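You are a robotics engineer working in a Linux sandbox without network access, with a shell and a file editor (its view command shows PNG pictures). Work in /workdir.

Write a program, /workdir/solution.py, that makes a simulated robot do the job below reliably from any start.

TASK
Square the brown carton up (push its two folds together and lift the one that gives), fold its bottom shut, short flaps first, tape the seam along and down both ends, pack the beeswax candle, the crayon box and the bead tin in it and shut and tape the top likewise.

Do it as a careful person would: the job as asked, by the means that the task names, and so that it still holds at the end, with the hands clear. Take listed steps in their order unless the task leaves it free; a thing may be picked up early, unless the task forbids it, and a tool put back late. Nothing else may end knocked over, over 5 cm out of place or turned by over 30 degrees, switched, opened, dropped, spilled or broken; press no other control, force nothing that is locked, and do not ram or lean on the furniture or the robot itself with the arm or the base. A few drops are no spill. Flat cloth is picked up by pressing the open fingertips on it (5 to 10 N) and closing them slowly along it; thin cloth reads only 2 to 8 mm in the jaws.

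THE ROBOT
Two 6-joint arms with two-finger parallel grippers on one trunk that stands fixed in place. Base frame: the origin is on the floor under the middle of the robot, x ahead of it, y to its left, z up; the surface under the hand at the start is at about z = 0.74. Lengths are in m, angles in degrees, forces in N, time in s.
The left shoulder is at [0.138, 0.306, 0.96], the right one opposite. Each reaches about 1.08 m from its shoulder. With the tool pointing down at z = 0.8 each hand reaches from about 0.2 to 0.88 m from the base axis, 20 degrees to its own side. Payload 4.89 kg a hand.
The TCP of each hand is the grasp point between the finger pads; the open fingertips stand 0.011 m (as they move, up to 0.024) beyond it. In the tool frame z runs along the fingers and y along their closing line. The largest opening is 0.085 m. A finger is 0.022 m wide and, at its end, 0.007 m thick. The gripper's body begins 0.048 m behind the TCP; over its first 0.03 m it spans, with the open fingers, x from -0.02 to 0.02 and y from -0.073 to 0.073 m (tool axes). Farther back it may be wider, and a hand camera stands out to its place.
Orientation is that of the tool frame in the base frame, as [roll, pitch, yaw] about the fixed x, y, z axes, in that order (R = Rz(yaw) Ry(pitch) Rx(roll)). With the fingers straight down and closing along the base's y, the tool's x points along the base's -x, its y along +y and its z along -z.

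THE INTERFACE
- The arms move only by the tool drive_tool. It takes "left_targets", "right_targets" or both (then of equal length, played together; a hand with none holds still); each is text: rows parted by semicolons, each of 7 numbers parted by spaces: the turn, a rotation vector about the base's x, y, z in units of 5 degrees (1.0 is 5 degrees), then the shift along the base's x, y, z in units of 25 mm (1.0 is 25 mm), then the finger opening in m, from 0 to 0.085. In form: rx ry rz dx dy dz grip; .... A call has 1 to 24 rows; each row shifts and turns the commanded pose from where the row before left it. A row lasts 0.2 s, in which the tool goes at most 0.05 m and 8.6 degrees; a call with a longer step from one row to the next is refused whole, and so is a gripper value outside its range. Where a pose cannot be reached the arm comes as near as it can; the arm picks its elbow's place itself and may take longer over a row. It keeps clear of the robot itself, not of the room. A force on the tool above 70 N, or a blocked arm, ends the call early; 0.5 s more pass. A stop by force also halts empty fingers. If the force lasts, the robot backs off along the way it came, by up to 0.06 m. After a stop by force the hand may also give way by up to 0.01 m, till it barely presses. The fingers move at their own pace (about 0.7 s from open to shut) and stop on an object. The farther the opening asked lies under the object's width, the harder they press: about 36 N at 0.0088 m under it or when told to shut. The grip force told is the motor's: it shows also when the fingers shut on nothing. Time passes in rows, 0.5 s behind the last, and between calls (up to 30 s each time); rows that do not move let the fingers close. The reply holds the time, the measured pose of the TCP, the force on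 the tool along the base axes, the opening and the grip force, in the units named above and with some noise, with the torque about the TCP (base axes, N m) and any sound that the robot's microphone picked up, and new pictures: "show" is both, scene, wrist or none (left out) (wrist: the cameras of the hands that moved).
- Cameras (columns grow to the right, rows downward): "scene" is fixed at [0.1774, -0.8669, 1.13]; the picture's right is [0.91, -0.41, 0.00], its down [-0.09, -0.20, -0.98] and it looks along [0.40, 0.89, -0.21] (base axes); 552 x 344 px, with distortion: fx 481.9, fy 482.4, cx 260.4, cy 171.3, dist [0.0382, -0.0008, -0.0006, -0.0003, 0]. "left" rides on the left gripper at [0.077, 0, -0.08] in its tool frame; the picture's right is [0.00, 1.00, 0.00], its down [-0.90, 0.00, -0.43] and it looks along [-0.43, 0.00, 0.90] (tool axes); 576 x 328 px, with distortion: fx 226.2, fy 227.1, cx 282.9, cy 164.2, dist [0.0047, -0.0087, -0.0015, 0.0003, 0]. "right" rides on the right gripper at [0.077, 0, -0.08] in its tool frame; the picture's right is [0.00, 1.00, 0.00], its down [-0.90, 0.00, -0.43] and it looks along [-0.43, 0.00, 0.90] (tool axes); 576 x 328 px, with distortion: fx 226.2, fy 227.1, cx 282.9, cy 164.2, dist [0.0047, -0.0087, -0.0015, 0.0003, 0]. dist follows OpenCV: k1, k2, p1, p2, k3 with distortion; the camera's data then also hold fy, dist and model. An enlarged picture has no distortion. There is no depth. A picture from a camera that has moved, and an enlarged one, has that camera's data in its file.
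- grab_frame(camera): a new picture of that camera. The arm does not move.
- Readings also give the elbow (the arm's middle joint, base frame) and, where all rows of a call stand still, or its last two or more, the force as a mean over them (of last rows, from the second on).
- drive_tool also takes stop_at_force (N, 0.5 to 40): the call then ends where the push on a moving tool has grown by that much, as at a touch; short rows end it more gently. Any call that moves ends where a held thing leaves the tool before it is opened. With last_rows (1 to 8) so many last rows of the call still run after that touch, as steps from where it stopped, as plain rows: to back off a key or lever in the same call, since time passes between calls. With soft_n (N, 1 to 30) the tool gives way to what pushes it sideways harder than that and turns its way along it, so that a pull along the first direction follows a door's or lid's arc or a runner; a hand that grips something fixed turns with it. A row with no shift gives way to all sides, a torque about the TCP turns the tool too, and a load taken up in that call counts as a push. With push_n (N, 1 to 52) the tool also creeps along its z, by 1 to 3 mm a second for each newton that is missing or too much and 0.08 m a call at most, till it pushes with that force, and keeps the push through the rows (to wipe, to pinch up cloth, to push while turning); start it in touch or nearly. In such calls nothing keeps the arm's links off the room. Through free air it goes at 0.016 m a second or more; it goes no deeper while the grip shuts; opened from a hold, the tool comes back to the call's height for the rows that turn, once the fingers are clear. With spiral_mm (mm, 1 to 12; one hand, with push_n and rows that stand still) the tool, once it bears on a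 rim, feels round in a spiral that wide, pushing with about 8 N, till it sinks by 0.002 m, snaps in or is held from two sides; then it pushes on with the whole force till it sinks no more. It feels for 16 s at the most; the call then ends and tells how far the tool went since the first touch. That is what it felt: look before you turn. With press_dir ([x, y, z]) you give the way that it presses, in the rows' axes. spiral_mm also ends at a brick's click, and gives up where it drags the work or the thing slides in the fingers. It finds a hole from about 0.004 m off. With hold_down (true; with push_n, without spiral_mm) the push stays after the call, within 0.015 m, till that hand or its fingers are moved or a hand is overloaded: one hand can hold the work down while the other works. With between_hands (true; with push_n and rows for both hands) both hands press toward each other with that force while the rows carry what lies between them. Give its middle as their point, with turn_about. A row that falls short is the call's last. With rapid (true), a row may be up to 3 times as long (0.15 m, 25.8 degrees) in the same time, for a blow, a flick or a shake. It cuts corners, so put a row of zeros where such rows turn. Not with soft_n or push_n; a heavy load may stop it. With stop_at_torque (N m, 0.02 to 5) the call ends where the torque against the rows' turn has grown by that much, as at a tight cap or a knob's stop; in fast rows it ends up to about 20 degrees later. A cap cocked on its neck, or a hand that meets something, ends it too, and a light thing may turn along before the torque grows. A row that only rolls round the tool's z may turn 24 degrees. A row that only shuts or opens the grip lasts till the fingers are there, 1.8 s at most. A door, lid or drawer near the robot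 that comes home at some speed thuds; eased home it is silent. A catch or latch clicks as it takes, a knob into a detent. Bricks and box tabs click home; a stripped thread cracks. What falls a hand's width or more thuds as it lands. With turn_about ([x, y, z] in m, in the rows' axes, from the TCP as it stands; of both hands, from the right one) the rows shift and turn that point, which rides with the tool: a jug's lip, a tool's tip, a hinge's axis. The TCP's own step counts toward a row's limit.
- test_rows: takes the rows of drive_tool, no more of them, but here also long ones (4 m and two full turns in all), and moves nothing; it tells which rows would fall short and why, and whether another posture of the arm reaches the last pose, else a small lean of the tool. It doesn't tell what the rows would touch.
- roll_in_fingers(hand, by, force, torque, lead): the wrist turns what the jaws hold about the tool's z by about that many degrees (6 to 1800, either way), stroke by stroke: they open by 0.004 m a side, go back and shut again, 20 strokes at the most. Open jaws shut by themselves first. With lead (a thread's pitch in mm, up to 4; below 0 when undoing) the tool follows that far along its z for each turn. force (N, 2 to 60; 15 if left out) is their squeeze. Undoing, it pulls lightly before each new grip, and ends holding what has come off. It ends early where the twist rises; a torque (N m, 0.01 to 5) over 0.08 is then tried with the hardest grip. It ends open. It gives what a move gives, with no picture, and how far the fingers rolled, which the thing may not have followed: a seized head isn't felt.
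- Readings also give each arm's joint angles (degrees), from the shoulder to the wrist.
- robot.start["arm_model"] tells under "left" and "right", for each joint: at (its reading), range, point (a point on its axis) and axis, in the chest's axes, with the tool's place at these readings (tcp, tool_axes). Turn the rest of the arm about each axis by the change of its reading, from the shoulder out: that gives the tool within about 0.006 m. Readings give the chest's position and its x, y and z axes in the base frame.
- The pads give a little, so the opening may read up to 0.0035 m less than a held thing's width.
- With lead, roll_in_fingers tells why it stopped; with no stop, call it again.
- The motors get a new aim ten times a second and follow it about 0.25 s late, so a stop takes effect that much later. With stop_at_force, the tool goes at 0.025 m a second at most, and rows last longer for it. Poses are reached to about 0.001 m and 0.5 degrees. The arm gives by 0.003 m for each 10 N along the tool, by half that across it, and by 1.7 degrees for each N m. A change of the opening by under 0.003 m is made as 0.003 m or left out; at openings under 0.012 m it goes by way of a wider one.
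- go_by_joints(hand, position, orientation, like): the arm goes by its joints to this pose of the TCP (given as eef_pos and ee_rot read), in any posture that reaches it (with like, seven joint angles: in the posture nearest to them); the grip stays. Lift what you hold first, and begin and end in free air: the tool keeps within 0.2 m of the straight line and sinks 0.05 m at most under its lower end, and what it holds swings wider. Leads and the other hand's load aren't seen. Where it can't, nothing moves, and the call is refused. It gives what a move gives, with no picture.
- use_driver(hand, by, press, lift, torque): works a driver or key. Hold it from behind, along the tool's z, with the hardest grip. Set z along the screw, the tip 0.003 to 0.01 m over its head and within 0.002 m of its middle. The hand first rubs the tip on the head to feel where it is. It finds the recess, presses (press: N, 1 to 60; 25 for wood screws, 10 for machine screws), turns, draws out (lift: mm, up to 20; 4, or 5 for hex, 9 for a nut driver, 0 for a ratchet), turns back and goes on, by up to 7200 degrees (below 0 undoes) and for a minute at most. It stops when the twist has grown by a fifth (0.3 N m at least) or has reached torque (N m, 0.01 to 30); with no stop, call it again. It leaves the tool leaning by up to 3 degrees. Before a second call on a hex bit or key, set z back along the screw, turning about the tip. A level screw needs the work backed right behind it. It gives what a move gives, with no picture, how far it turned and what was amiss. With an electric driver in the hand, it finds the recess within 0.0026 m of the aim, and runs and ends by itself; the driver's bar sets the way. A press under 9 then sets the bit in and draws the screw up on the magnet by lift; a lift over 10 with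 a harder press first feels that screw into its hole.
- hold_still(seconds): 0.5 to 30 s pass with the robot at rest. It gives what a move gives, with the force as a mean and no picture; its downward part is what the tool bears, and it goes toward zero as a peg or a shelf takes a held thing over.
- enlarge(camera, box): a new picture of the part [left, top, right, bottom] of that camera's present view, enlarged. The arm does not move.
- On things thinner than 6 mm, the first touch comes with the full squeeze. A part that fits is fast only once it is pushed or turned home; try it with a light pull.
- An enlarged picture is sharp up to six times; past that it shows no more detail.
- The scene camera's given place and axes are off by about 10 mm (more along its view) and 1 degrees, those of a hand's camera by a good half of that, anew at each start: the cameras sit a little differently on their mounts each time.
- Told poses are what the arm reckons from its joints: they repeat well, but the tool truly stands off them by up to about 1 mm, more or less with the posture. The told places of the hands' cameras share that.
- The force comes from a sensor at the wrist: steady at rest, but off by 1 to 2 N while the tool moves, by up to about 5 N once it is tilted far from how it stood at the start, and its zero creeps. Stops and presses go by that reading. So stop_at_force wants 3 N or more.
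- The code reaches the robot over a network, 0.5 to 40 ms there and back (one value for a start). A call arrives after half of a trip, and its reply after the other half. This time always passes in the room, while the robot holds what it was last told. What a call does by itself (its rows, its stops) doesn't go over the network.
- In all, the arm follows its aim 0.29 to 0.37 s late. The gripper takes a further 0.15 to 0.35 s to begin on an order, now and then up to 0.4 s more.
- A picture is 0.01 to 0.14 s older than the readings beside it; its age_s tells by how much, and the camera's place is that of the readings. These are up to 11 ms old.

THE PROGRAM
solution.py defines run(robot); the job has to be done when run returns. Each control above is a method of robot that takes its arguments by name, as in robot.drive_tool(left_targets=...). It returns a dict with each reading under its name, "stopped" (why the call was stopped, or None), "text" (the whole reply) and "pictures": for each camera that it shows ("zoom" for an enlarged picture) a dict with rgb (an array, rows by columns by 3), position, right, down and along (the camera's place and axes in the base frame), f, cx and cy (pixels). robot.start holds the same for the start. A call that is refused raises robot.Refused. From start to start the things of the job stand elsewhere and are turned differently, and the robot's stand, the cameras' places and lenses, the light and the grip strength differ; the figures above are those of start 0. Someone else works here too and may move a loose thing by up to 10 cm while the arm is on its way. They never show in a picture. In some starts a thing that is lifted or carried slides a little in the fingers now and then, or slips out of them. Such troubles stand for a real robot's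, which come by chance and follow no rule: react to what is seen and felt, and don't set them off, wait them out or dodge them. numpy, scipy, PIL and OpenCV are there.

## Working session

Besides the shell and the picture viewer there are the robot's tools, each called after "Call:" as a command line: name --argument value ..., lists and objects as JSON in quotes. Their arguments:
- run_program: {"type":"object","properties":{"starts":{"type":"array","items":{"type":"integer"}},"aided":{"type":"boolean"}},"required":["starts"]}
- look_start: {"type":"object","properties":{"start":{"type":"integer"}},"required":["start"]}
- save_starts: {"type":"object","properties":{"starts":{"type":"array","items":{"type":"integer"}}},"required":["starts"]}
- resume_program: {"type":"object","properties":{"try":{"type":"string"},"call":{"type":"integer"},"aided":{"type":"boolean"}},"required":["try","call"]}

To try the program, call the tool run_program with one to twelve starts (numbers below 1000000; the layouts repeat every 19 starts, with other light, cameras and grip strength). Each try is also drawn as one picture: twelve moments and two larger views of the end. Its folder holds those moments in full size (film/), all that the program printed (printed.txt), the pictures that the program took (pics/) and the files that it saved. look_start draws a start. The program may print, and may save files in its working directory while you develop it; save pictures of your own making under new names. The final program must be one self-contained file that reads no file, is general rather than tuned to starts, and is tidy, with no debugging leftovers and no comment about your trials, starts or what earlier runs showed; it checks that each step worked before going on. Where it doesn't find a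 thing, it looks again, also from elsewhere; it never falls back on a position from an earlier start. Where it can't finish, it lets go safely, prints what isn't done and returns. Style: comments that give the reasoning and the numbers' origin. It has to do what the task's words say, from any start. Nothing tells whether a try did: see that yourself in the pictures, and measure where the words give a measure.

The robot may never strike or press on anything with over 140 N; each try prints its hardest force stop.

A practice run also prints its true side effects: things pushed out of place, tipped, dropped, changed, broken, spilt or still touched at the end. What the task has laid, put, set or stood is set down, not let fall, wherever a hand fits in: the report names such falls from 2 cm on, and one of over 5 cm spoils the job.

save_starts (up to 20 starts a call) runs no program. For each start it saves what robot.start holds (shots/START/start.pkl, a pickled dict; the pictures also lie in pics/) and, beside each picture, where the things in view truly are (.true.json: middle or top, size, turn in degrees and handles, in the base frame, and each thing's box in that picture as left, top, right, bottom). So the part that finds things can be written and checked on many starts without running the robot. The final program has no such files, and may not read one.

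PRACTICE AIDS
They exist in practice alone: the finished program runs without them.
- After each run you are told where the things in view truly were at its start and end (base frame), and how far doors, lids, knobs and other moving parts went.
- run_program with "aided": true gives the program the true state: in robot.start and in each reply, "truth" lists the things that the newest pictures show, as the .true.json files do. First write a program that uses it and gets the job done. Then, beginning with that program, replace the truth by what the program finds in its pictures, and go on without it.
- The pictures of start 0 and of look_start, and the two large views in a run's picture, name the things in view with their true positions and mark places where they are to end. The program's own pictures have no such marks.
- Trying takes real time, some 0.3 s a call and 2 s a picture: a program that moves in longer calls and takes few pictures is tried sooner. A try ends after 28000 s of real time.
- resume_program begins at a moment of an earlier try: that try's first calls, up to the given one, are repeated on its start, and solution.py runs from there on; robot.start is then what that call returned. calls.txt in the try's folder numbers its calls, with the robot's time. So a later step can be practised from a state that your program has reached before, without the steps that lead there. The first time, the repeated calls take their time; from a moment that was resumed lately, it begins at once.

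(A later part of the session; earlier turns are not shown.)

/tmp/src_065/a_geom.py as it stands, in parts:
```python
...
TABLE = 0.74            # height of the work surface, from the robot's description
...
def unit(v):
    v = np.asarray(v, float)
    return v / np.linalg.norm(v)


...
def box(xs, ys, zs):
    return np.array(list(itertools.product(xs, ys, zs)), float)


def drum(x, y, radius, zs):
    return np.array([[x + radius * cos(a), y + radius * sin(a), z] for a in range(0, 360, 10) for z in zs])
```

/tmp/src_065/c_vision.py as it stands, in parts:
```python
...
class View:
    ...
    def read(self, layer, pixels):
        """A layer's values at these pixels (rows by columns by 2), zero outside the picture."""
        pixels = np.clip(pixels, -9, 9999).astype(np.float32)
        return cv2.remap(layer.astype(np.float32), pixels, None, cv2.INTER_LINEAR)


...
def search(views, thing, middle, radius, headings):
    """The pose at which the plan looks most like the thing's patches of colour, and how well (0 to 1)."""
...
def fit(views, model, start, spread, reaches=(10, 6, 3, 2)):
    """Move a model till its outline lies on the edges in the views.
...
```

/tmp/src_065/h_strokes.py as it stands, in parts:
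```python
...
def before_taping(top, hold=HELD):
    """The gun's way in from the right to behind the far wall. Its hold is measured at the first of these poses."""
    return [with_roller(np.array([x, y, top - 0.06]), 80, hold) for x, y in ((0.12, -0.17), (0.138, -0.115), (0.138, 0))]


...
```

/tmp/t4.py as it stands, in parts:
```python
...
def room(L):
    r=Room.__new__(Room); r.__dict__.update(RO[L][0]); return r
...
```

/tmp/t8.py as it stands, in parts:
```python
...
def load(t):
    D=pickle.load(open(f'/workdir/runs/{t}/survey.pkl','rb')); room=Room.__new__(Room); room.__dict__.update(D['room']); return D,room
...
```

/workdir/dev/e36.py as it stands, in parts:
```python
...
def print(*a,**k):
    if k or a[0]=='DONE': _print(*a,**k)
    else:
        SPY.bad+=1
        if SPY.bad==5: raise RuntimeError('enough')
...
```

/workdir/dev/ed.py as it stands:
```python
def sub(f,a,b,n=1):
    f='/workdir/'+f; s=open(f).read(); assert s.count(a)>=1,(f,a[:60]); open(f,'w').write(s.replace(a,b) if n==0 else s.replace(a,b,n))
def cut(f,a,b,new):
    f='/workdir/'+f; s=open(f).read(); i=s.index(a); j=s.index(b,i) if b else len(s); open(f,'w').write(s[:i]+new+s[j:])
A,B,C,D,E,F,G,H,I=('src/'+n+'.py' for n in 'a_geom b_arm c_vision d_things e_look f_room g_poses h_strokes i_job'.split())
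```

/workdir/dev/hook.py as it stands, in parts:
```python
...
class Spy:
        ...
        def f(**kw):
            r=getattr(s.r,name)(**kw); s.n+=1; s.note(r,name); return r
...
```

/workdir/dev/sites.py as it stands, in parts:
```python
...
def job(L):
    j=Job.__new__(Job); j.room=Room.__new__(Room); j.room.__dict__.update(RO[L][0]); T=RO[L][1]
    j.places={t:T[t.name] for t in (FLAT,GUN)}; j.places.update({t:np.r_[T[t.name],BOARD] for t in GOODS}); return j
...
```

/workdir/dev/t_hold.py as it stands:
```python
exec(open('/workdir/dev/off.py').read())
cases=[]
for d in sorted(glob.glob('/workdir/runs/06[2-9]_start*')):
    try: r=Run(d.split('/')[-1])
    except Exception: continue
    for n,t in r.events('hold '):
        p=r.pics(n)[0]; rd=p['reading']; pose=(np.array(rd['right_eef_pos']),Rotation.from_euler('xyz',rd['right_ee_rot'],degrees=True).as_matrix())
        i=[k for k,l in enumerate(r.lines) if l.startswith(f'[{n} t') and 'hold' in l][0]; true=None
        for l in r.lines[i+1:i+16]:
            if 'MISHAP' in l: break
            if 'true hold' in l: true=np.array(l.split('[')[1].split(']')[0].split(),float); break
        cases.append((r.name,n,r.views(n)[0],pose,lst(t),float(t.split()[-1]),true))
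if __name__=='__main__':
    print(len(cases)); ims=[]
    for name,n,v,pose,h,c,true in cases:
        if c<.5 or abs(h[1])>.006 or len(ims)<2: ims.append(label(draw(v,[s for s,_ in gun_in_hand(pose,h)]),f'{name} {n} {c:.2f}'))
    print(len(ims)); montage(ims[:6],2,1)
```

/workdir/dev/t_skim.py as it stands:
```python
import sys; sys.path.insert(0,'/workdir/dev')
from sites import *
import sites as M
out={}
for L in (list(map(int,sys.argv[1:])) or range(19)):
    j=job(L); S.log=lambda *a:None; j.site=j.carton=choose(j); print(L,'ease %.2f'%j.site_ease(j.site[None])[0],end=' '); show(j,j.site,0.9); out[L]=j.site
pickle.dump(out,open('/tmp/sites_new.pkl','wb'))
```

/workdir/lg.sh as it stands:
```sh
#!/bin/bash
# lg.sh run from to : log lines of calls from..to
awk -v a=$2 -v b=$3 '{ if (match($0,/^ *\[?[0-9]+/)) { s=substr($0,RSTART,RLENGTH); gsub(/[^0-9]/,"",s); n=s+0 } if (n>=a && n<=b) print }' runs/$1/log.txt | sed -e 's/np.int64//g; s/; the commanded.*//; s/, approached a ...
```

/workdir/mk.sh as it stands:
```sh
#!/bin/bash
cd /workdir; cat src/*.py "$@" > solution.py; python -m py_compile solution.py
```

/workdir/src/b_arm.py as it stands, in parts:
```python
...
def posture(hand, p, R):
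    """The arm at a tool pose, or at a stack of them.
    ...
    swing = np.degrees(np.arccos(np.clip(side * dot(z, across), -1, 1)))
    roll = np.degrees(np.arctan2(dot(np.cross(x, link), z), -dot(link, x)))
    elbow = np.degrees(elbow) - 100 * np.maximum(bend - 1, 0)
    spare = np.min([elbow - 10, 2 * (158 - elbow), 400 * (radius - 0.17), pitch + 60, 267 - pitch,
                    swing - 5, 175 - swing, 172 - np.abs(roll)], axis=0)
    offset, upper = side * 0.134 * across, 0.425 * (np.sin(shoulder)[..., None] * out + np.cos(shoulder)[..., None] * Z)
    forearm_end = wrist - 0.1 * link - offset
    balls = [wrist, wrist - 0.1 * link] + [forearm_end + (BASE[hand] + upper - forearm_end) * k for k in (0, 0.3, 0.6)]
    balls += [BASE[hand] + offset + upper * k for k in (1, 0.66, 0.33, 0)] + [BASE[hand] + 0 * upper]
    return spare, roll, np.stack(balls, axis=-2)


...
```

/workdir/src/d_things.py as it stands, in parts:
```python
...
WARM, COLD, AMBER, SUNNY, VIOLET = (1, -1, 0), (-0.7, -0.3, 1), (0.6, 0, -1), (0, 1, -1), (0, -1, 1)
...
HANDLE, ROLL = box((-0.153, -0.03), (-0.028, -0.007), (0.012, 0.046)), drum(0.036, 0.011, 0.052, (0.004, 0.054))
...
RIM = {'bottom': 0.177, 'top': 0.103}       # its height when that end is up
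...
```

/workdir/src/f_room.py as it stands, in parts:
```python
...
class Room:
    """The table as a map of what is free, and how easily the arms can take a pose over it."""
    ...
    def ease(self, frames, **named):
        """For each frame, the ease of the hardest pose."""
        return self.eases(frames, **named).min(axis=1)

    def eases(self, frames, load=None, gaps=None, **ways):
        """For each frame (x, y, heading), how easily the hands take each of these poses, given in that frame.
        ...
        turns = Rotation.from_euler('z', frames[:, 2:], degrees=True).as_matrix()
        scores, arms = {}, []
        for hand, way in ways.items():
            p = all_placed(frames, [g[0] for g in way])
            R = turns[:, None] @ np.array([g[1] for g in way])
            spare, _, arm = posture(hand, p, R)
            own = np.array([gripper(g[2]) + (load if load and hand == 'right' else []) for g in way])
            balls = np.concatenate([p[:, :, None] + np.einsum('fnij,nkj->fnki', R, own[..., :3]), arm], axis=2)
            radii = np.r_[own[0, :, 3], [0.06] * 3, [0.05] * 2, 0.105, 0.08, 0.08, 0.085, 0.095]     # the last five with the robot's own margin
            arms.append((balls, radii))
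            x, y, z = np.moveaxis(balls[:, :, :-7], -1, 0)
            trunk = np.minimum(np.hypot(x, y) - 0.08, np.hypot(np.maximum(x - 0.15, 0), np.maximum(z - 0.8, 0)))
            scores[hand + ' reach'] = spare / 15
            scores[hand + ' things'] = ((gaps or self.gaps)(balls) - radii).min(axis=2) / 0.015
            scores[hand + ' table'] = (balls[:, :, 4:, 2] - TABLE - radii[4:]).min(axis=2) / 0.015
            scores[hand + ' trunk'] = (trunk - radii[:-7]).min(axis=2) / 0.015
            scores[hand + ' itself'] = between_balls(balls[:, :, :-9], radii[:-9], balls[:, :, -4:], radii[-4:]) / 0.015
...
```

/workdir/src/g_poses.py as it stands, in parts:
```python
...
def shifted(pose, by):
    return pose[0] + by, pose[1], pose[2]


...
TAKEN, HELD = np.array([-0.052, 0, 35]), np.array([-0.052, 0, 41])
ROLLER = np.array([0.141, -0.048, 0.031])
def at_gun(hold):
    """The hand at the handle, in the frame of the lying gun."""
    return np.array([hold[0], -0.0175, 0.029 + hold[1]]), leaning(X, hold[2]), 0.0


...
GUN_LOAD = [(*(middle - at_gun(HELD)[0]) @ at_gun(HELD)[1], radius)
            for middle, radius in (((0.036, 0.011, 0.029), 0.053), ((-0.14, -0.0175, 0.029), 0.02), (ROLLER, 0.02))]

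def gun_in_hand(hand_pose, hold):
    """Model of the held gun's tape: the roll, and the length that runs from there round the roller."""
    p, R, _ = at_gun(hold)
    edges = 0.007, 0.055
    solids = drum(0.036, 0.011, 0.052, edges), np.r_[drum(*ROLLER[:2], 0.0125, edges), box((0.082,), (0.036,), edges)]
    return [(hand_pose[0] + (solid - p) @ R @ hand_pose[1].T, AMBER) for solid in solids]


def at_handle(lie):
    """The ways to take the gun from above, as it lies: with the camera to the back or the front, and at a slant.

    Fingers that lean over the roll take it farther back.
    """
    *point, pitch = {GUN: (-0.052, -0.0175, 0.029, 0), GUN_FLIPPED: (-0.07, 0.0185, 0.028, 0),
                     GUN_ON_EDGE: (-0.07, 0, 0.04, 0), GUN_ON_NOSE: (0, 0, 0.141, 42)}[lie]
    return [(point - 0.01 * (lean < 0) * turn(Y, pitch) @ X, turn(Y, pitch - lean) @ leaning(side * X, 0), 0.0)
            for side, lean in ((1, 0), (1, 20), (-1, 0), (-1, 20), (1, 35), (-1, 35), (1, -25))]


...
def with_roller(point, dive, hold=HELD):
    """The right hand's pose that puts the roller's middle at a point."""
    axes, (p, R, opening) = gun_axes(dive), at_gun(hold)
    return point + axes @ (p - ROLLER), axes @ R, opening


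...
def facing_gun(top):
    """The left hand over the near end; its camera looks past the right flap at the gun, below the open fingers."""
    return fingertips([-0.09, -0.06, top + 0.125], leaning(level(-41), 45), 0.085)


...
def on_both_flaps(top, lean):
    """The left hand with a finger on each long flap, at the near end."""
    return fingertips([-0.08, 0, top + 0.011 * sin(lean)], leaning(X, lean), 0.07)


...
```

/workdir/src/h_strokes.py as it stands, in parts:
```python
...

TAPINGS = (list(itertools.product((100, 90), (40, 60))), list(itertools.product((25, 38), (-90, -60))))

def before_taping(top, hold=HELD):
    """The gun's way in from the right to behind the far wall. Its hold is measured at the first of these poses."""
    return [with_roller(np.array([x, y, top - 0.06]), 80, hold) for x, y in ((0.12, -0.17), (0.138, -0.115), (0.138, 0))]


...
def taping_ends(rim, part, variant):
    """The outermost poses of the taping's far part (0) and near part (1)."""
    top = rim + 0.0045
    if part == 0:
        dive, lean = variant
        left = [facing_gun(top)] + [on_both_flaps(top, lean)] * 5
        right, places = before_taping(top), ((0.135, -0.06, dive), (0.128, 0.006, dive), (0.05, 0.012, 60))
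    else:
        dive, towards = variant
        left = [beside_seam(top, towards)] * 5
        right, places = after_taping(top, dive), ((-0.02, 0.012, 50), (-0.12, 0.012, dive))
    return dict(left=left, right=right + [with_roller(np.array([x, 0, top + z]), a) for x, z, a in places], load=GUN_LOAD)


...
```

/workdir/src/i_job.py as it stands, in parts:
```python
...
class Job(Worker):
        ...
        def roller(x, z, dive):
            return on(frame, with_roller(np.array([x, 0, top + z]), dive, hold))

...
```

```bash
cd /workdir; head -c 1500 runs/068_start122/log.txt; python - <<'E'
import pickle,collections,re
o=pickle.load(open('/workdir/runs/068_start122/tests.pkl','rb'))
print(collections.Counter(re.sub(r'[\d.]+','#',t)[:170] for _,_,t in o).most_common(8))
E
```

```text
every row is in reach
left hand would fall short: row 16, 17, 18, 19, 20, 21, 22, 23 (row 16: the arm would meet the other arm; short by 0.007 m and 0.0 degrees; no clear posture reaches the last pose from here; it does with the tool turned by [-12.0, -8.0, -4.0] degrees about the base axes)
left hand would fall short: row 15, 16, 17, 18, 19, 20, 21, 22, 23 (row 15: the arm would meet the other arm; short by 0.009 m and 0.0 degrees; no clear posture reaches the last pose from here; it does with the tool turned by [-6.0, 2.0, -14.0] degrees about the base axes)
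[('every row is in reach', 70), ('left hand would fall short: row #, #, #, #, #, #, #, #, #, #, #, #, #, #, #, # (row #: the arm would meet the other arm; short by # m and # degrees; no clear posture reac', 6), ('left hand would fall short: row #, #, #, #, #, #, #, # (row #: the arm would meet the other arm; short by # m and # degrees; no clear posture reaches the last pose from h', 5), ('left hand would fall short: row #, #, #, #, # (row #: the arm would meet the other arm; short by # m and # degrees; no clear posture reaches the last pose from here; it d', 5), ('left hand would fall short: row #, #, #, #, #, #, #, #, # (row #: the arm would meet the other arm; short by # m and # degrees; no clear posture reaches the last pose fro', 3), ('left hand would fall short: row #, #, #, # (row #: the arm would meet the other arm; short by # m and # degrees; no clear posture reaches the last pose from here; it does', 3), ('left hand would fall short: row #, #, #, #, #, #, # (row #: the arm would meet the other arm; short by # m and # degrees; no clear posture reaches the last pose from here', 3), ('left hand would fall short: row #, #, #, #, #, #, #, #, #, #, #, #, # (row #: the arm would meet the other arm; short by # m and # degrees; no clear posture reaches the l', 3)]
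```

```bash
cd /workdir; cat > dev/t_caps.py <<'E'
exec(open('/workdir/dev/off.py').read())
o=pickle.load(open('/workdir/runs/068_start122/tests.pkl','rb'))
def caps(hand,p,R):
    b=posture(hand,p,R)[2]; z=R[:,2]; W,W1,F=b[0],b[1],b[2]; E=b[5]; S=b[8]; n=unit(S-b[9]); Ef=E-.134*n
    link=unit(W-W1)
    return dict(tool=(W-.02*z,W+.12*z,.04),w2=(W1-.01*link,W1+.11*link,.04),w1=(F-.013*n,F+.127*n,.04),fore=(Ef+.007*n+unit(F-Ef)*.01,F+.007*n,.038),
      elbow=(Ef+.027*n,Ef+.147*n,.055),upper=(S+.004*n,S+.004*n+unit(E-S)*.4,.05),sh=(b[9]+.038*n,b[9]+.158*n,.06),grip=(W+.12*z,p-.04*z,.04),cam=(p+R@[.08,0,-.1],p+R@[.08,0,-.1],.025))
def dist(a,b):
    t=np.linspace(0,1,41)[:,None]; A=a[0]+(a[1]-a[0])*t; B=b[0]+(b[1]-b[0])*t
    return np.linalg.norm(A[:,None]-B,axis=2).min()-a[2]-b[2]
def gap(l,r):
    L,R=caps('left',*l[:2]),caps('right',*r[:2]); return min((dist(L[a],R[b]),a,b) for a in L for b in R)
def mine(l,r):
    W={}; global note
    note=W.update; room=Room.__new__(Room); f=lambda q:(q[0]-TABLE*Z,q[1],q[2]); room.eases((0,0,0),gaps=lambda b:1+0*b[...,0],left=[f(l)],right=[f(r)]); return W['arms'][0,0]
if __name__=='__main__':
  res=[]; ok=[]
  for L,r,t in o:
    m=re.search(r'left hand would fall short.*?\(row (\d+): the arm would meet the other arm; short by ([\d.]+) m and ([\d.]+)',t)
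    if 'every row' in t: ok.append(min(gap(l,r) for l in L[::3]+L[-1:])); continue
    if not m or 'right hand' in t or int(m[1])<4: continue
    k=int(m[1])-2; l=shifted(L[k],-float(m[2])*unit(L[1][0]-L[0][0])); res.append((*gap(l,r),mine(l,r),float(m[3])))
  for key in sorted({r[1:3] for r in res}):
    a=[r for r in res if r[1:3]==key]; print(key,np.round(sorted(r[0]*1000 for r in a)),'mine',np.round(sorted(r[3] for r in a),1))
  print([(round(x[0]*1000),)+x[1:] for x in sorted(ok)[:8]])
E
python dev/t_caps.py
```

```text
('tool', 'elbow') [29. 32. 35. 37. 44. 47. 49. 50. 51. 52. 53. 54. 55. 56. 57. 58.] mine [-1.5 -1.5 -1.3 -0.9 -0.2  0.1  0.1  0.2  0.3  0.4  0.4  0.4  0.5  0.5  0.5  0.9]
('tool', 'upper') [-2.  0.  1.  2.  2.  2.  3.  3.  4.  4.  4.  5.  6.  6.  6.  7.  7.  7.  7.  7.  8.  8.  9. 10. 12. 28. 31. 31. 33. 41. 43. 46. 47. 49. 51. 55. 56.] mine [-2.5 -2.5 -2.4 -2.3 -2.1 -1.8 -1.7 -1.7 -1.7 -1.7 -1.7 -1.6 -1.5 -1.5 -1.5 -1.5 -1.5 -1.5 -1.5 -1.4 -1.4 -1.4 -1.3 -0.8 -0.4  0.1  0.1  0.5  0.5  0.7  0.7  0.8  0.8  0.9  1.1  1.1  1.3]
('w2', 'cam') [10.] mine [-0.4]
('w2', 'elbow') [32. 36. 39. 41. 51.] mine [-1.6 -1.2 -1.  -0.8  0. ]
('w2', 'upper') [ 3. 13. 24. 29. 41. 49.] mine [-2.5 -2.  -1.1 -0.4 -0.   0.1]
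('w2', 'w2') [4.] mine [-1.6]
[(-83, 'tool', 'elbow'), (3, 'tool', 'upper'), (7, 'tool', 'upper'), (10, 'tool', 'upper'), (13, 'w2', 'upper'), (14, 'tool', 'upper'), (14, 'w2', 'upper'), (17, 'tool', 'upper')]
```

```bash
cd /workdir; cat > /tmp/t.py <<'E'
__name__='x'; exec(open('/workdir/dev/t_caps.py').read())
from scipy.optimize import least_squares
D=[]
for L,r,t in o:
    m=re.search(r'left hand would fall short.*?\(row (\d+): the arm would meet the other arm; short by ([\d.]+) m and ([\d.]+)',t)
    if not m or 'right hand' in t or int(m[1])<4: continue
    k=int(m[1])-2; l=shifted(L[k],-float(m[2])*unit(L[1][0]-L[0][0])); g=gap(l,r)
    if g[2] not in('elbow','upper'): continue
    b=posture('right',*r[:2])[2]; n=unit(b[8]-b[9]); u=unit(b[5]-b[8]); A=np.array([n,u,np.cross(n,u)])
    lb=posture('left',*l[:2])[2]; D.append((A@(lb[0]-b[5]),A@l[1][:,2],A@unit(lb[1]-lb[0]),g[0],float(m[3])))
for d in sorted(D,key=lambda d:d[0][1]): print(np.round(d[0]*1000),np.round(d[1],2),round(d[3]*1000),d[4])
E
python /tmp/t.py | awk 'NR%2==0'
```

```text
[ 102. -214.   51.] [0.34 0.05 0.94] 7 0.0
[  74. -189.   78.] [-0.17  0.34  0.93] 4 0.0
[  66. -178.   92.] [0.02 0.35 0.94] 6 0.0
[  93. -175.   47.] [0.06 0.53 0.85] 2 0.0
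[  75. -172.   86.] [0.07 0.08 0.99] 6 0.0
[  56. -170.  101.] [-0.01  0.2   0.98] 7 0.0
[ 105. -160.  -31.] [0.13 0.61 0.78] 13 0.0
[  67. -152.   92.] [-0.12 -0.03  0.99] 8 0.0
[  91. -145.   46.] [0.03 0.28 0.96] 1 0.0
[  49. -141.  107.] [-0.03 -0.04  1.  ] 8 0.0
[  49. -137.  106.] [-0.05  0.03  1.  ] 7 0.0
[  96. -130.   34.] [0.02 0.4  0.92] 3 0.0
[ 102. -127.   50.] [0.02 0.04 1.  ] 12 0.0
[  67. -124.   97.] [-0.03  0.15  0.99] 10 0.0
[ 104. -114.   90.] [ 0.07 -0.1   0.99] 31 0.0
[ 117. -106.   89.] [-0.02 -0.29  0.96] 43 0.0
[ 140. -101.   66.] [ 0.27 -0.22  0.94] 49 0.0
[109. -97.  97.] [-0.06  0.04  1.  ] 41 0.0
[138. -91.  24.] [0.04 0.21 0.98] 41 0.0
[ 96. -84. 122.] [ 0.07 -0.3   0.95] 47 0.0
[126. -74. 102.] [ 0.07 -0.22  0.97] 56 0.0
[143. -69.  46.] [-0.07  0.02  1.  ] 51 0.0
[125. -52. 106.] [-0.1  -0.19  0.98] 56 0.0
[ 78. -50. 140.] [-0.11 -0.37  0.92] 50 0.0
[154. -46.  61.] [ 0.13 -0.5   0.86] 55 0.0
[ 78. -42. 141.] [ 0.03 -0.37  0.93] 47 0.0
[105. -26. 130.] [-0.01 -0.4   0.92] 51 0.0
[139. -14.  90.] [ 0.11 -0.46  0.88] 49 0.0
[147.   7.  30.] [-0.03 -0.17  0.99] 39 0.0
[146.  23. -36.] [-0.05 -0.13  0.99] 37 0.0
[ 49.  36. 129.] [-0.07 -0.39  0.92] 29 0.0
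[134.  36.  26.] [ 0.07 -0.32  0.94] 32 0.0
```

```bash
cd /workdir; cat > /tmp/e1.py <<'E'
import sys; sys.path.insert(0,'/workdir/dev')
from ed import *
sub(B,"for k in (1, 0.66, 0.33, 0)]","for k in (0.91, 0.6, 0.33, 0)]")
sub(F,"[0.05] * 2, 0.105, 0.08, 0.08, 0.085, 0.095]","[0.05] * 2, 0.106, 0.066, 0.08, 0.085, 0.095]")
sub(G,'''        left = [facing_gun(top)] + [on_both_flaps(top, lean)] * 5
        right, places = before_taping(top), ((0.135, -0.06, dive), (0.128, 0.006, dive), (0.05, 0.012, 60))
''','''        left = [facing_gun(top), shifted(on_both_flaps(top, lean), 0.055 * Z)] + [on_both_flaps(top, lean)] * 5
        right, places = before_taping(top)[:1] + before_taping(top), ((0.135, -0.06, dive), (0.128, 0.006, dive), (0.05, 0.012, 60))
''')
E
python /tmp/e1.py; python dev/t_caps.py | sed 's/.*mine//' | head -6; ./mk.sh dev/hook.py; python dev/t_skim.py 8; cat > /tmp/t.py <<'E'
import sys; sys.path.insert(0,'/workdir/dev')
from sites import *
j=job(8); site=np.array([0.6617,-0.3301,0])
for end in ['bottom']:
  top=RIM[end]+.0045
  for lean in (20,30,40,60):
    L=[facing_gun(top),shifted(on_both_flaps(top,lean),.055*Z),shifted(on_both_flaps(top,lean),.03*Z),on_both_flaps(top,lean)]
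    R=[with_roller(np.array([x,y,top-.06]),a) for x,y,a in ((.12,-.22,80),(.06,-.17,80),(.12,-.17,65))]+before_taping(top)+[with_roller(np.array([x,0,top+z]),a) for x,z,a in ((0.135,-.06,100),(.128,.006,100),(.135,-.06,90),(.128,.006,90),(.05,.012,60))]
    print(end,lean)
    for l in L[lean>20:]:
        j.room.ease(site,left=[l]*len(R),right=R,load=GUN_LOAD); print('  ',np.round(WHY['arms'],1),'left reach %.1f'%WHY['left reach'][0])
E
python /tmp/t.py
```

```text
 [-0.7 -0.6 -0.6 -0.4 -0.4 -0.4 -0.3 -0.3 -0.3 -0.3 -0.1 -0.1 -0.  -0.   0.   0.1  0.1  0.1  0.1  0.1  0.2  0.3]
 [-1.9 -1.7 -1.7 -1.5 -1.4 -1.4 -1.4 -1.2 -1.1 -1.1 -1.  -0.9 -0.9 -0.8 -0.8 -0.8 -0.8 -0.8 -0.8 -0.7 -0.7 -0.7 -0.7 -0.7 -0.6 -0.6 -0.5 -0.5 -0.4 -0.3 -0.3]
 [-0.4]
 [-1.4 -1.1 -1.  -0.8 -0.7 -0.7 -0.6]
 [-1.8 -1.4 -1.2 -1.1]
 [-1.6]
8 ease 0.33 site [ 0.6611 -0.309   2.    ]
   tape bottom 0 0.8(arms#3) -0.9(arms#3) -3.3(arms#4)
   tape top 1 0.3(right reach#0) 0.3(right reach#0) -2.9(right itself#0)
   crease bottom 0.3(arms#0) 0.3(arms#0) -2.0(arms#0)
bottom 20
   [ 2.5  3.5  4.3  1.9  1.   0.8 -3.4 -3.3 -1.9 -1.6  4.9] left reach 2.8
   [ 2.3  4.8  5.5  2.4  2.   1.8 -3.6 -3.7 -0.8 -0.4 -0. ] left reach 1.1
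   [ 2.7  5.5  6.3  2.9  2.5  2.7 -3.9 -4.1 -0.1  0.3  0.3] left reach 1.4
   [ 3.4  6.4  7.5  3.8  3.4  3.9 -3.7 -4.1  1.   1.4  1.1] left reach 1.6
bottom 30
   [ 0.6  3.   4.   0.6  0.1  1.  -6.1 -6.2 -2.5 -2.   1.9] left reach 1.9
   [ 1.2  3.8  4.9  1.3  0.9  1.9 -6.2 -6.5 -1.7 -1.2  2.6] left reach 2.1
   [ 2.2  5.   6.1  2.5  2.   3.1 -5.5 -6.  -0.6  0.   3.7] left reach 2.3
bottom 40
   [-0.2  2.   3.  -0.3 -0.9 -0.  -7.8 -7.8 -3.6 -3.1  3.2] left reach 2.4
   [ 0.7  3.1  4.1  0.8  0.2  1.1 -7.1 -7.4 -2.5 -1.9  4. ] left reach 2.6
   [ 2.   3.8  4.   2.2  1.7  2.6 -5.7 -6.2 -0.9 -0.3  5.3] left reach 2.7
bottom 60
   [-0.2  1.1  1.4  0.  -0.1  1.2 -4.7 -4.9 -1.4 -1.   4.4] left reach 2.5
   [ 0.5  1.6  1.9  0.8  0.8  1.7 -3.7 -4.  -0.4  0.   4.6] left reach 2.5
   [ 0.9  2.2  2.5  1.4  1.8  2.6 -2.7 -3.2  0.8  1.2  4.2] left reach 2.5Traceback (most recent call last):
  File "/tmp/e1.py", line 5, in <module>
    sub(G,'''        left = [facing_gun(top)] + [on_both_flaps(top, lean)] * 5
    ~~~^^^^^^^^^^^^^^^^^^^^^^^^^^^^^^^^^^^^^^^^^^^^^^^^^^^^^^^^^^^^^^^^^^^^^^^
            right, places = before_taping(top), ((0.135, -0.06, dive), (0.128, 0.006, dive), (0.05, 0.012, 60))
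            ^^^^^^^^^^^^^^^^^^^^^^^^^^^^^^^^^^^^^^^^^^^^^^^^^^^^^^^^^^^^^^^^^^^^^^^^^^^^^^^^^^^^^^^^^^^^^^^^^^^
    ''','''        left = [facing_gun(top), shifted(on_both_flaps(top, lean), 0.055 * Z)] + [on_both_flaps(top, lean)] * 5
    ^^^^^^^^^^^^^^^^^^^^^^^^^^^^^^^^^^^^^^^^^^^^^^^^^^^^^^^^^^^^^^^^^^^^^^^^^^^^^^^^^^^^^^^^^^^^^^^^^^^^^^^^^^^^^^^^^^^^^^
            right, places = before_taping(top)[:1] + before_taping(top), ((0.135, -0.06, dive), (0.128, 0.006, dive), (0.05, 0.012, 60))
            ^^^^^^^^^^^^^^^^^^^^^^^^^^^^^^^^^^^^^^^^^^^^^^^^^^^^^^^^^^^^^^^^^^^^^^^^^^^^^^^^^^^^^^^^^^^^^^^^^^^^^^^^^^^^^^^^^^^^^^^^^^^^
    ''')
    ^^^^
  File "/workdir/dev/ed.py", line 2, in sub
    f='/workdir/'+f; s=open(f).read(); assert s.count(a)>=1,(f,a[:60]); open(f,'w').write(s.replace(a,b) if n==0 else s.replace(a,b,n))
                                              ^^^^^^^^^^^^^
AssertionError: ('/workdir/src/g_poses.py', '        left = [facing_gun(top)] + [on_both_flaps(top, lean)')
```

```bash
cd /workdir; cat > /tmp/e1.py <<'E'
import sys; sys.path.insert(0,'/workdir/dev')
from ed import *
sub(H,'''        left = [facing_gun(top)] + [on_both_flaps(top, lean)] * 5
        right, places = before_taping(top), ((0.135, -0.06, dive), (0.128, 0.006, dive), (0.05, 0.012, 60))
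''','''        left = [facing_gun(top), shifted(on_both_flaps(top, lean), 0.055 * Z)] + [on_both_flaps(top, lean)] * 5
        right, places = before_taping(top)[:1] + before_taping(top), ((0.135, -0.06, dive), (0.128, 0.006, dive), (0.05, 0.012, 60))
''')
sub(H,"itertools.product((100, 90), (40, 60))","itertools.product((100, 90), (40, 60, 20))")
sub(H,"[with_roller(np.array([x, y, top - 0.06]), 80, hold) for x, y in ((0.12, -0.17), (0.138, -0.115), (0.138, 0))]",
      "[with_roller(np.array([x, y, top - 0.06]), dive, hold)\n            for x, y, dive in ((0.11, -0.17, 72), (0.138, -0.115, 78), (0.138, 0, 80))]")
E
python /tmp/e1.py; ./mk.sh dev/hook.py; python dev/t_skim.py 8; cat > /tmp/t.py <<'E'
__name__='x'; exec(open('/workdir/dev/t_hold.py').read())
def with_handle(pose,hold,x=-0.03):
    p,R,_=at_gun(hold); return gun_in_hand(pose,hold)+[(pose[0]+(box((-0.153,x),(-0.028,-0.007),(0.012,0.046))-p)@R@pose[1].T,COLD)]
E={0:[],1:[],2:[]}
for name,n,v,pose,h,c,true in cases:
    o=[(h,c)]+[fit([v],partial(with_handle,pose,x=x),HELD,(.008,.004,5),(16,10,6,3,2)) for x in(-.03,-.09)]
    if true is not None and abs(true[0]-h[0])<.02:
        for k in E: E[k].append([*(o[k][0]-true),o[k][1]])
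    if name[-3:] in('122','t92'): print(name,n,*[(x[0],round(x[1],2)) for x in o])
for k,e in E.items(): e=np.array(e); print(k,len(e),e.mean(0),e.std(0),e.min(0),e.max(0))
E
python /tmp/t.py | sed 's/array//g; s/np.float64//g'
```

```text
8 ease 0.33 site [ 0.6611 -0.309   2.    ]
   tape top 1 0.3(right reach#0) 0.3(right reach#0) -2.9(right itself#0)
   crease bottom 0.3(arms#0) 0.3(arms#0) -2.0(arms#0)
065_start92 76 (([-0.0602,  0.0215, 39.8422]), 0.72) (([-0.06  ,  0.0225, 39.5028]), np.float32(0.73)) (([-0.0601,  0.0225, 39.4873]), np.float32(0.67))
067_start122 137 (([-0.0548, -0.0046, 43.0826]), 0.6) (([-0.0549, -0.0037, 42.7255]), np.float32(0.66)) (([-0.0549, -0.0036, 42.7237]), np.float32(0.63))
067_start122 169 (([-0.0564,  0.0006, 39.8176]), 0.44) (([-0.0564, -0.0032, 43.22  ]), np.float32(0.72)) (([-0.0564, -0.0031, 43.2156]), np.float32(0.69))
067_start122 199 (([-0.0557,  0.001 , 39.3901]), 0.41) (([-0.0557, -0.0033, 42.917 ]), np.float32(0.66)) (([-0.0557, -0.0032, 42.9219]), np.float32(0.63))
067_start122 231 (([-0.0567, -0.0003, 40.2383]), 0.42) (([-0.0566, -0.0035, 43.2097]), np.float32(0.68)) (([-0.0566, -0.0035, 43.1899]), np.float32(0.63))
067_start122 263 (([-0.0556, -0.0001, 40.4264]), 0.39) (([-0.0557, -0.0034, 43.2322]), np.float32(0.67)) (([-0.0556, -0.0033, 43.1999]), np.float32(0.64))
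0 41 [-0.0012 -0.      0.1079  0.8227] [0.0017 0.002  0.664  0.0727] [-0.0043 -0.0032 -1.269   0.6933] [0.0035 0.0038 1.45   0.9699]
1 41 [-0.001  -0.0022  0.8372  0.8369] [0.0016 0.0009 0.3407 0.0588] [-0.0031 -0.0046  0.2773  0.748 ] [ 0.0044 -0.0004  1.4182  0.9568]
2 41 [-0.001  -0.0021  0.822   0.8075] [0.0016 0.0009 0.3382 0.0581] [-0.0031 -0.0046  0.264   0.7135] [ 0.0044 -0.0003  1.4105  0.9182]
```

```bash
cd /workdir; cat > /tmp/e1.py <<'E'
import sys; sys.path.insert(0,'/workdir/dev')
from ed import *
cut(G,'def gun_in_hand(','def at_handle(','''def gun_in_hand(hand_pose, hold):
    """Model of the held gun: its handle, its roll, and the tape that runs from there round the roller."""
    p, R, _ = at_gun(hold)
    edges = 0.007, 0.055
    tape = np.r_[drum(*ROLLER[:2], 0.0125, edges), box((0.082,), (0.036,), edges)]
    return [(hand_pose[0] + (solid - p) @ R @ hand_pose[1].T, mix)
            for solid, mix in ((HANDLE, COLD), (drum(0.036, 0.011, 0.052, edges), AMBER), (tape, AMBER))]


''')
E
python /tmp/e1.py; ./mk.sh dev/hook.py; python dev/t_skim.py 2>&1 | grep ease | tr '\n' ';'; ./lg.sh 067_start129 0 999 150 | grep -E "MISHAP|thud|bring"; ./lg.sh 067_start117 0 999 150 | grep -B4 -A14 -E "MISHAP" | grep -E "measure|MISH|stopped" | head -8;  ./lg.sh 067_start121 0 999 150 | grep -B4 -A14 -E "MISHAP" | grep -E "measure|MISH|stopped" | head -8
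```

```text
0 ease 1.32 site [0.639  0.1005 0.    ];1 ease 1.53 site [0.6083 0.1276 0.    ];2 ease 1.52 site [  0.6492   0.0697 -10.    ];3 ease 1.55 site [ 0.6334  0.099  -4.    ];4 ease 1.58 site [ 0.6456  0.0873 -4.    ];5 ease 1.41 site [  0.6515   0.0501 -14.    ];6 ease 0.97 site [0.5485 0.1453 2.    ];7 ease 1.55 site [ 0.6318  0.0992 -4.    ];8 ease 0.33 site [ 0.6611 -0.309   2.    ];   crease bottom 0.3(arms#0) 0.3(arms#0) -2.0(arms#0);9 ease 1.08 site [0.6764 0.061  0.    ];10 ease 1.02 site [0.6276 0.072  0.    ];11 ease 1.17 site [0.5822 0.1264 2.    ];12 ease 0.81 site [  0.593    0.0627 -12.    ];13 ease 1.27 site [ 0.7391 -0.1093 -4.    ];14 ease 1.51 site [0.6396 0.0897 0.    ];15 ease 1.43 site [ 0.6095  0.1156 -2.    ];16 ease 1.17 site [0.5674 0.1793 2.    ];17 ease 1.30 site [0.6265 0.1125 0.    ];18 ease 1.51 site [ 0.6298  0.1    -6.    ];[214 t=387] MISHAP pack the beeswax candle the fingers have missed the beeswax candle
[278 t=491] MISHAP pack the bead tin the bead tin has slipped out of the fingers
[177 t=324] measure beeswax candle [0.6982, 0.4048, -0.0761, 0.0072] [-0.0007, -0.0011, -0.9077, 0.0005] 1.0
[177 t=324] measure beeswax candle [0.6985, 0.4049, 2.8377, 0.0069] [-0.0004, -0.001, 2.0061, 0.0002] 1.0
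    179 stopped in row 10 (left hand): the force on the tool changed by as much as was asked
[179 t=328] MISHAP pack the beeswax candle the fingers do not get down beside the beeswax candle
[189 t=342] measure beeswax candle [0.7255, 0.3887, 1.7425, 0.0054] [0.002, -0.0012, 1.7425, -0.0016] 1.0
[189 t=342] measure beeswax candle [0.7244, 0.3899, 95.4435, 0.0071] [0.0009, -0.0001, 5.4435, 0.0002] 0.75
[192 t=345] measure beeswax candle [0.7236, 0.3876, 0.9128, 0.0077] [-0.0019, -0.0011, -0.8298, 0.0024] 1.0
[192 t=345] measure beeswax candle [0.7241, 0.3877, -3.3214, 0.0071] [-0.0014, -0.001, -5.0639, 0.0018] 1.0
[207 t=373] measure crayon box [0.6965, 0.4105, 87.7334, 0.0073] [0.0001, -0.0006, 0.2916, -0.0035] 1.0
[207 t=373] measure crayon box [0.6965, 0.4105, 87.7148, 0.0075] [0.0001, -0.0006, 0.2731, -0.0033] 1.0
    209 stopped in row 11 (left hand): the force on the tool changed by as much as was asked
[209 t=377] MISHAP pack the crayon box the fingers do not get down beside the crayon box
[219 t=392] measure crayon box [0.7254, 0.4046, 92.1858, 0.0095] [-0.0011, 0.004, 2.1858, 0.002] 1.0
[219 t=392] measure crayon box [0.4915, 0.4005, 90.0, 0.0075] [0.0, 0.0, 0.0, 0.0] 0.0
[219 t=392] measure crayon box [0.5065, 0.4655, 90.0, 0.0075] [0.0, 0.0, 0.0, 0.0] 0.0
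[222 t=396] measure crayon box [0.7258, 0.4034, 92.3411, 0.0078] [0.0004, -0.0011, 0.1553, -0.0016] 1.0
```

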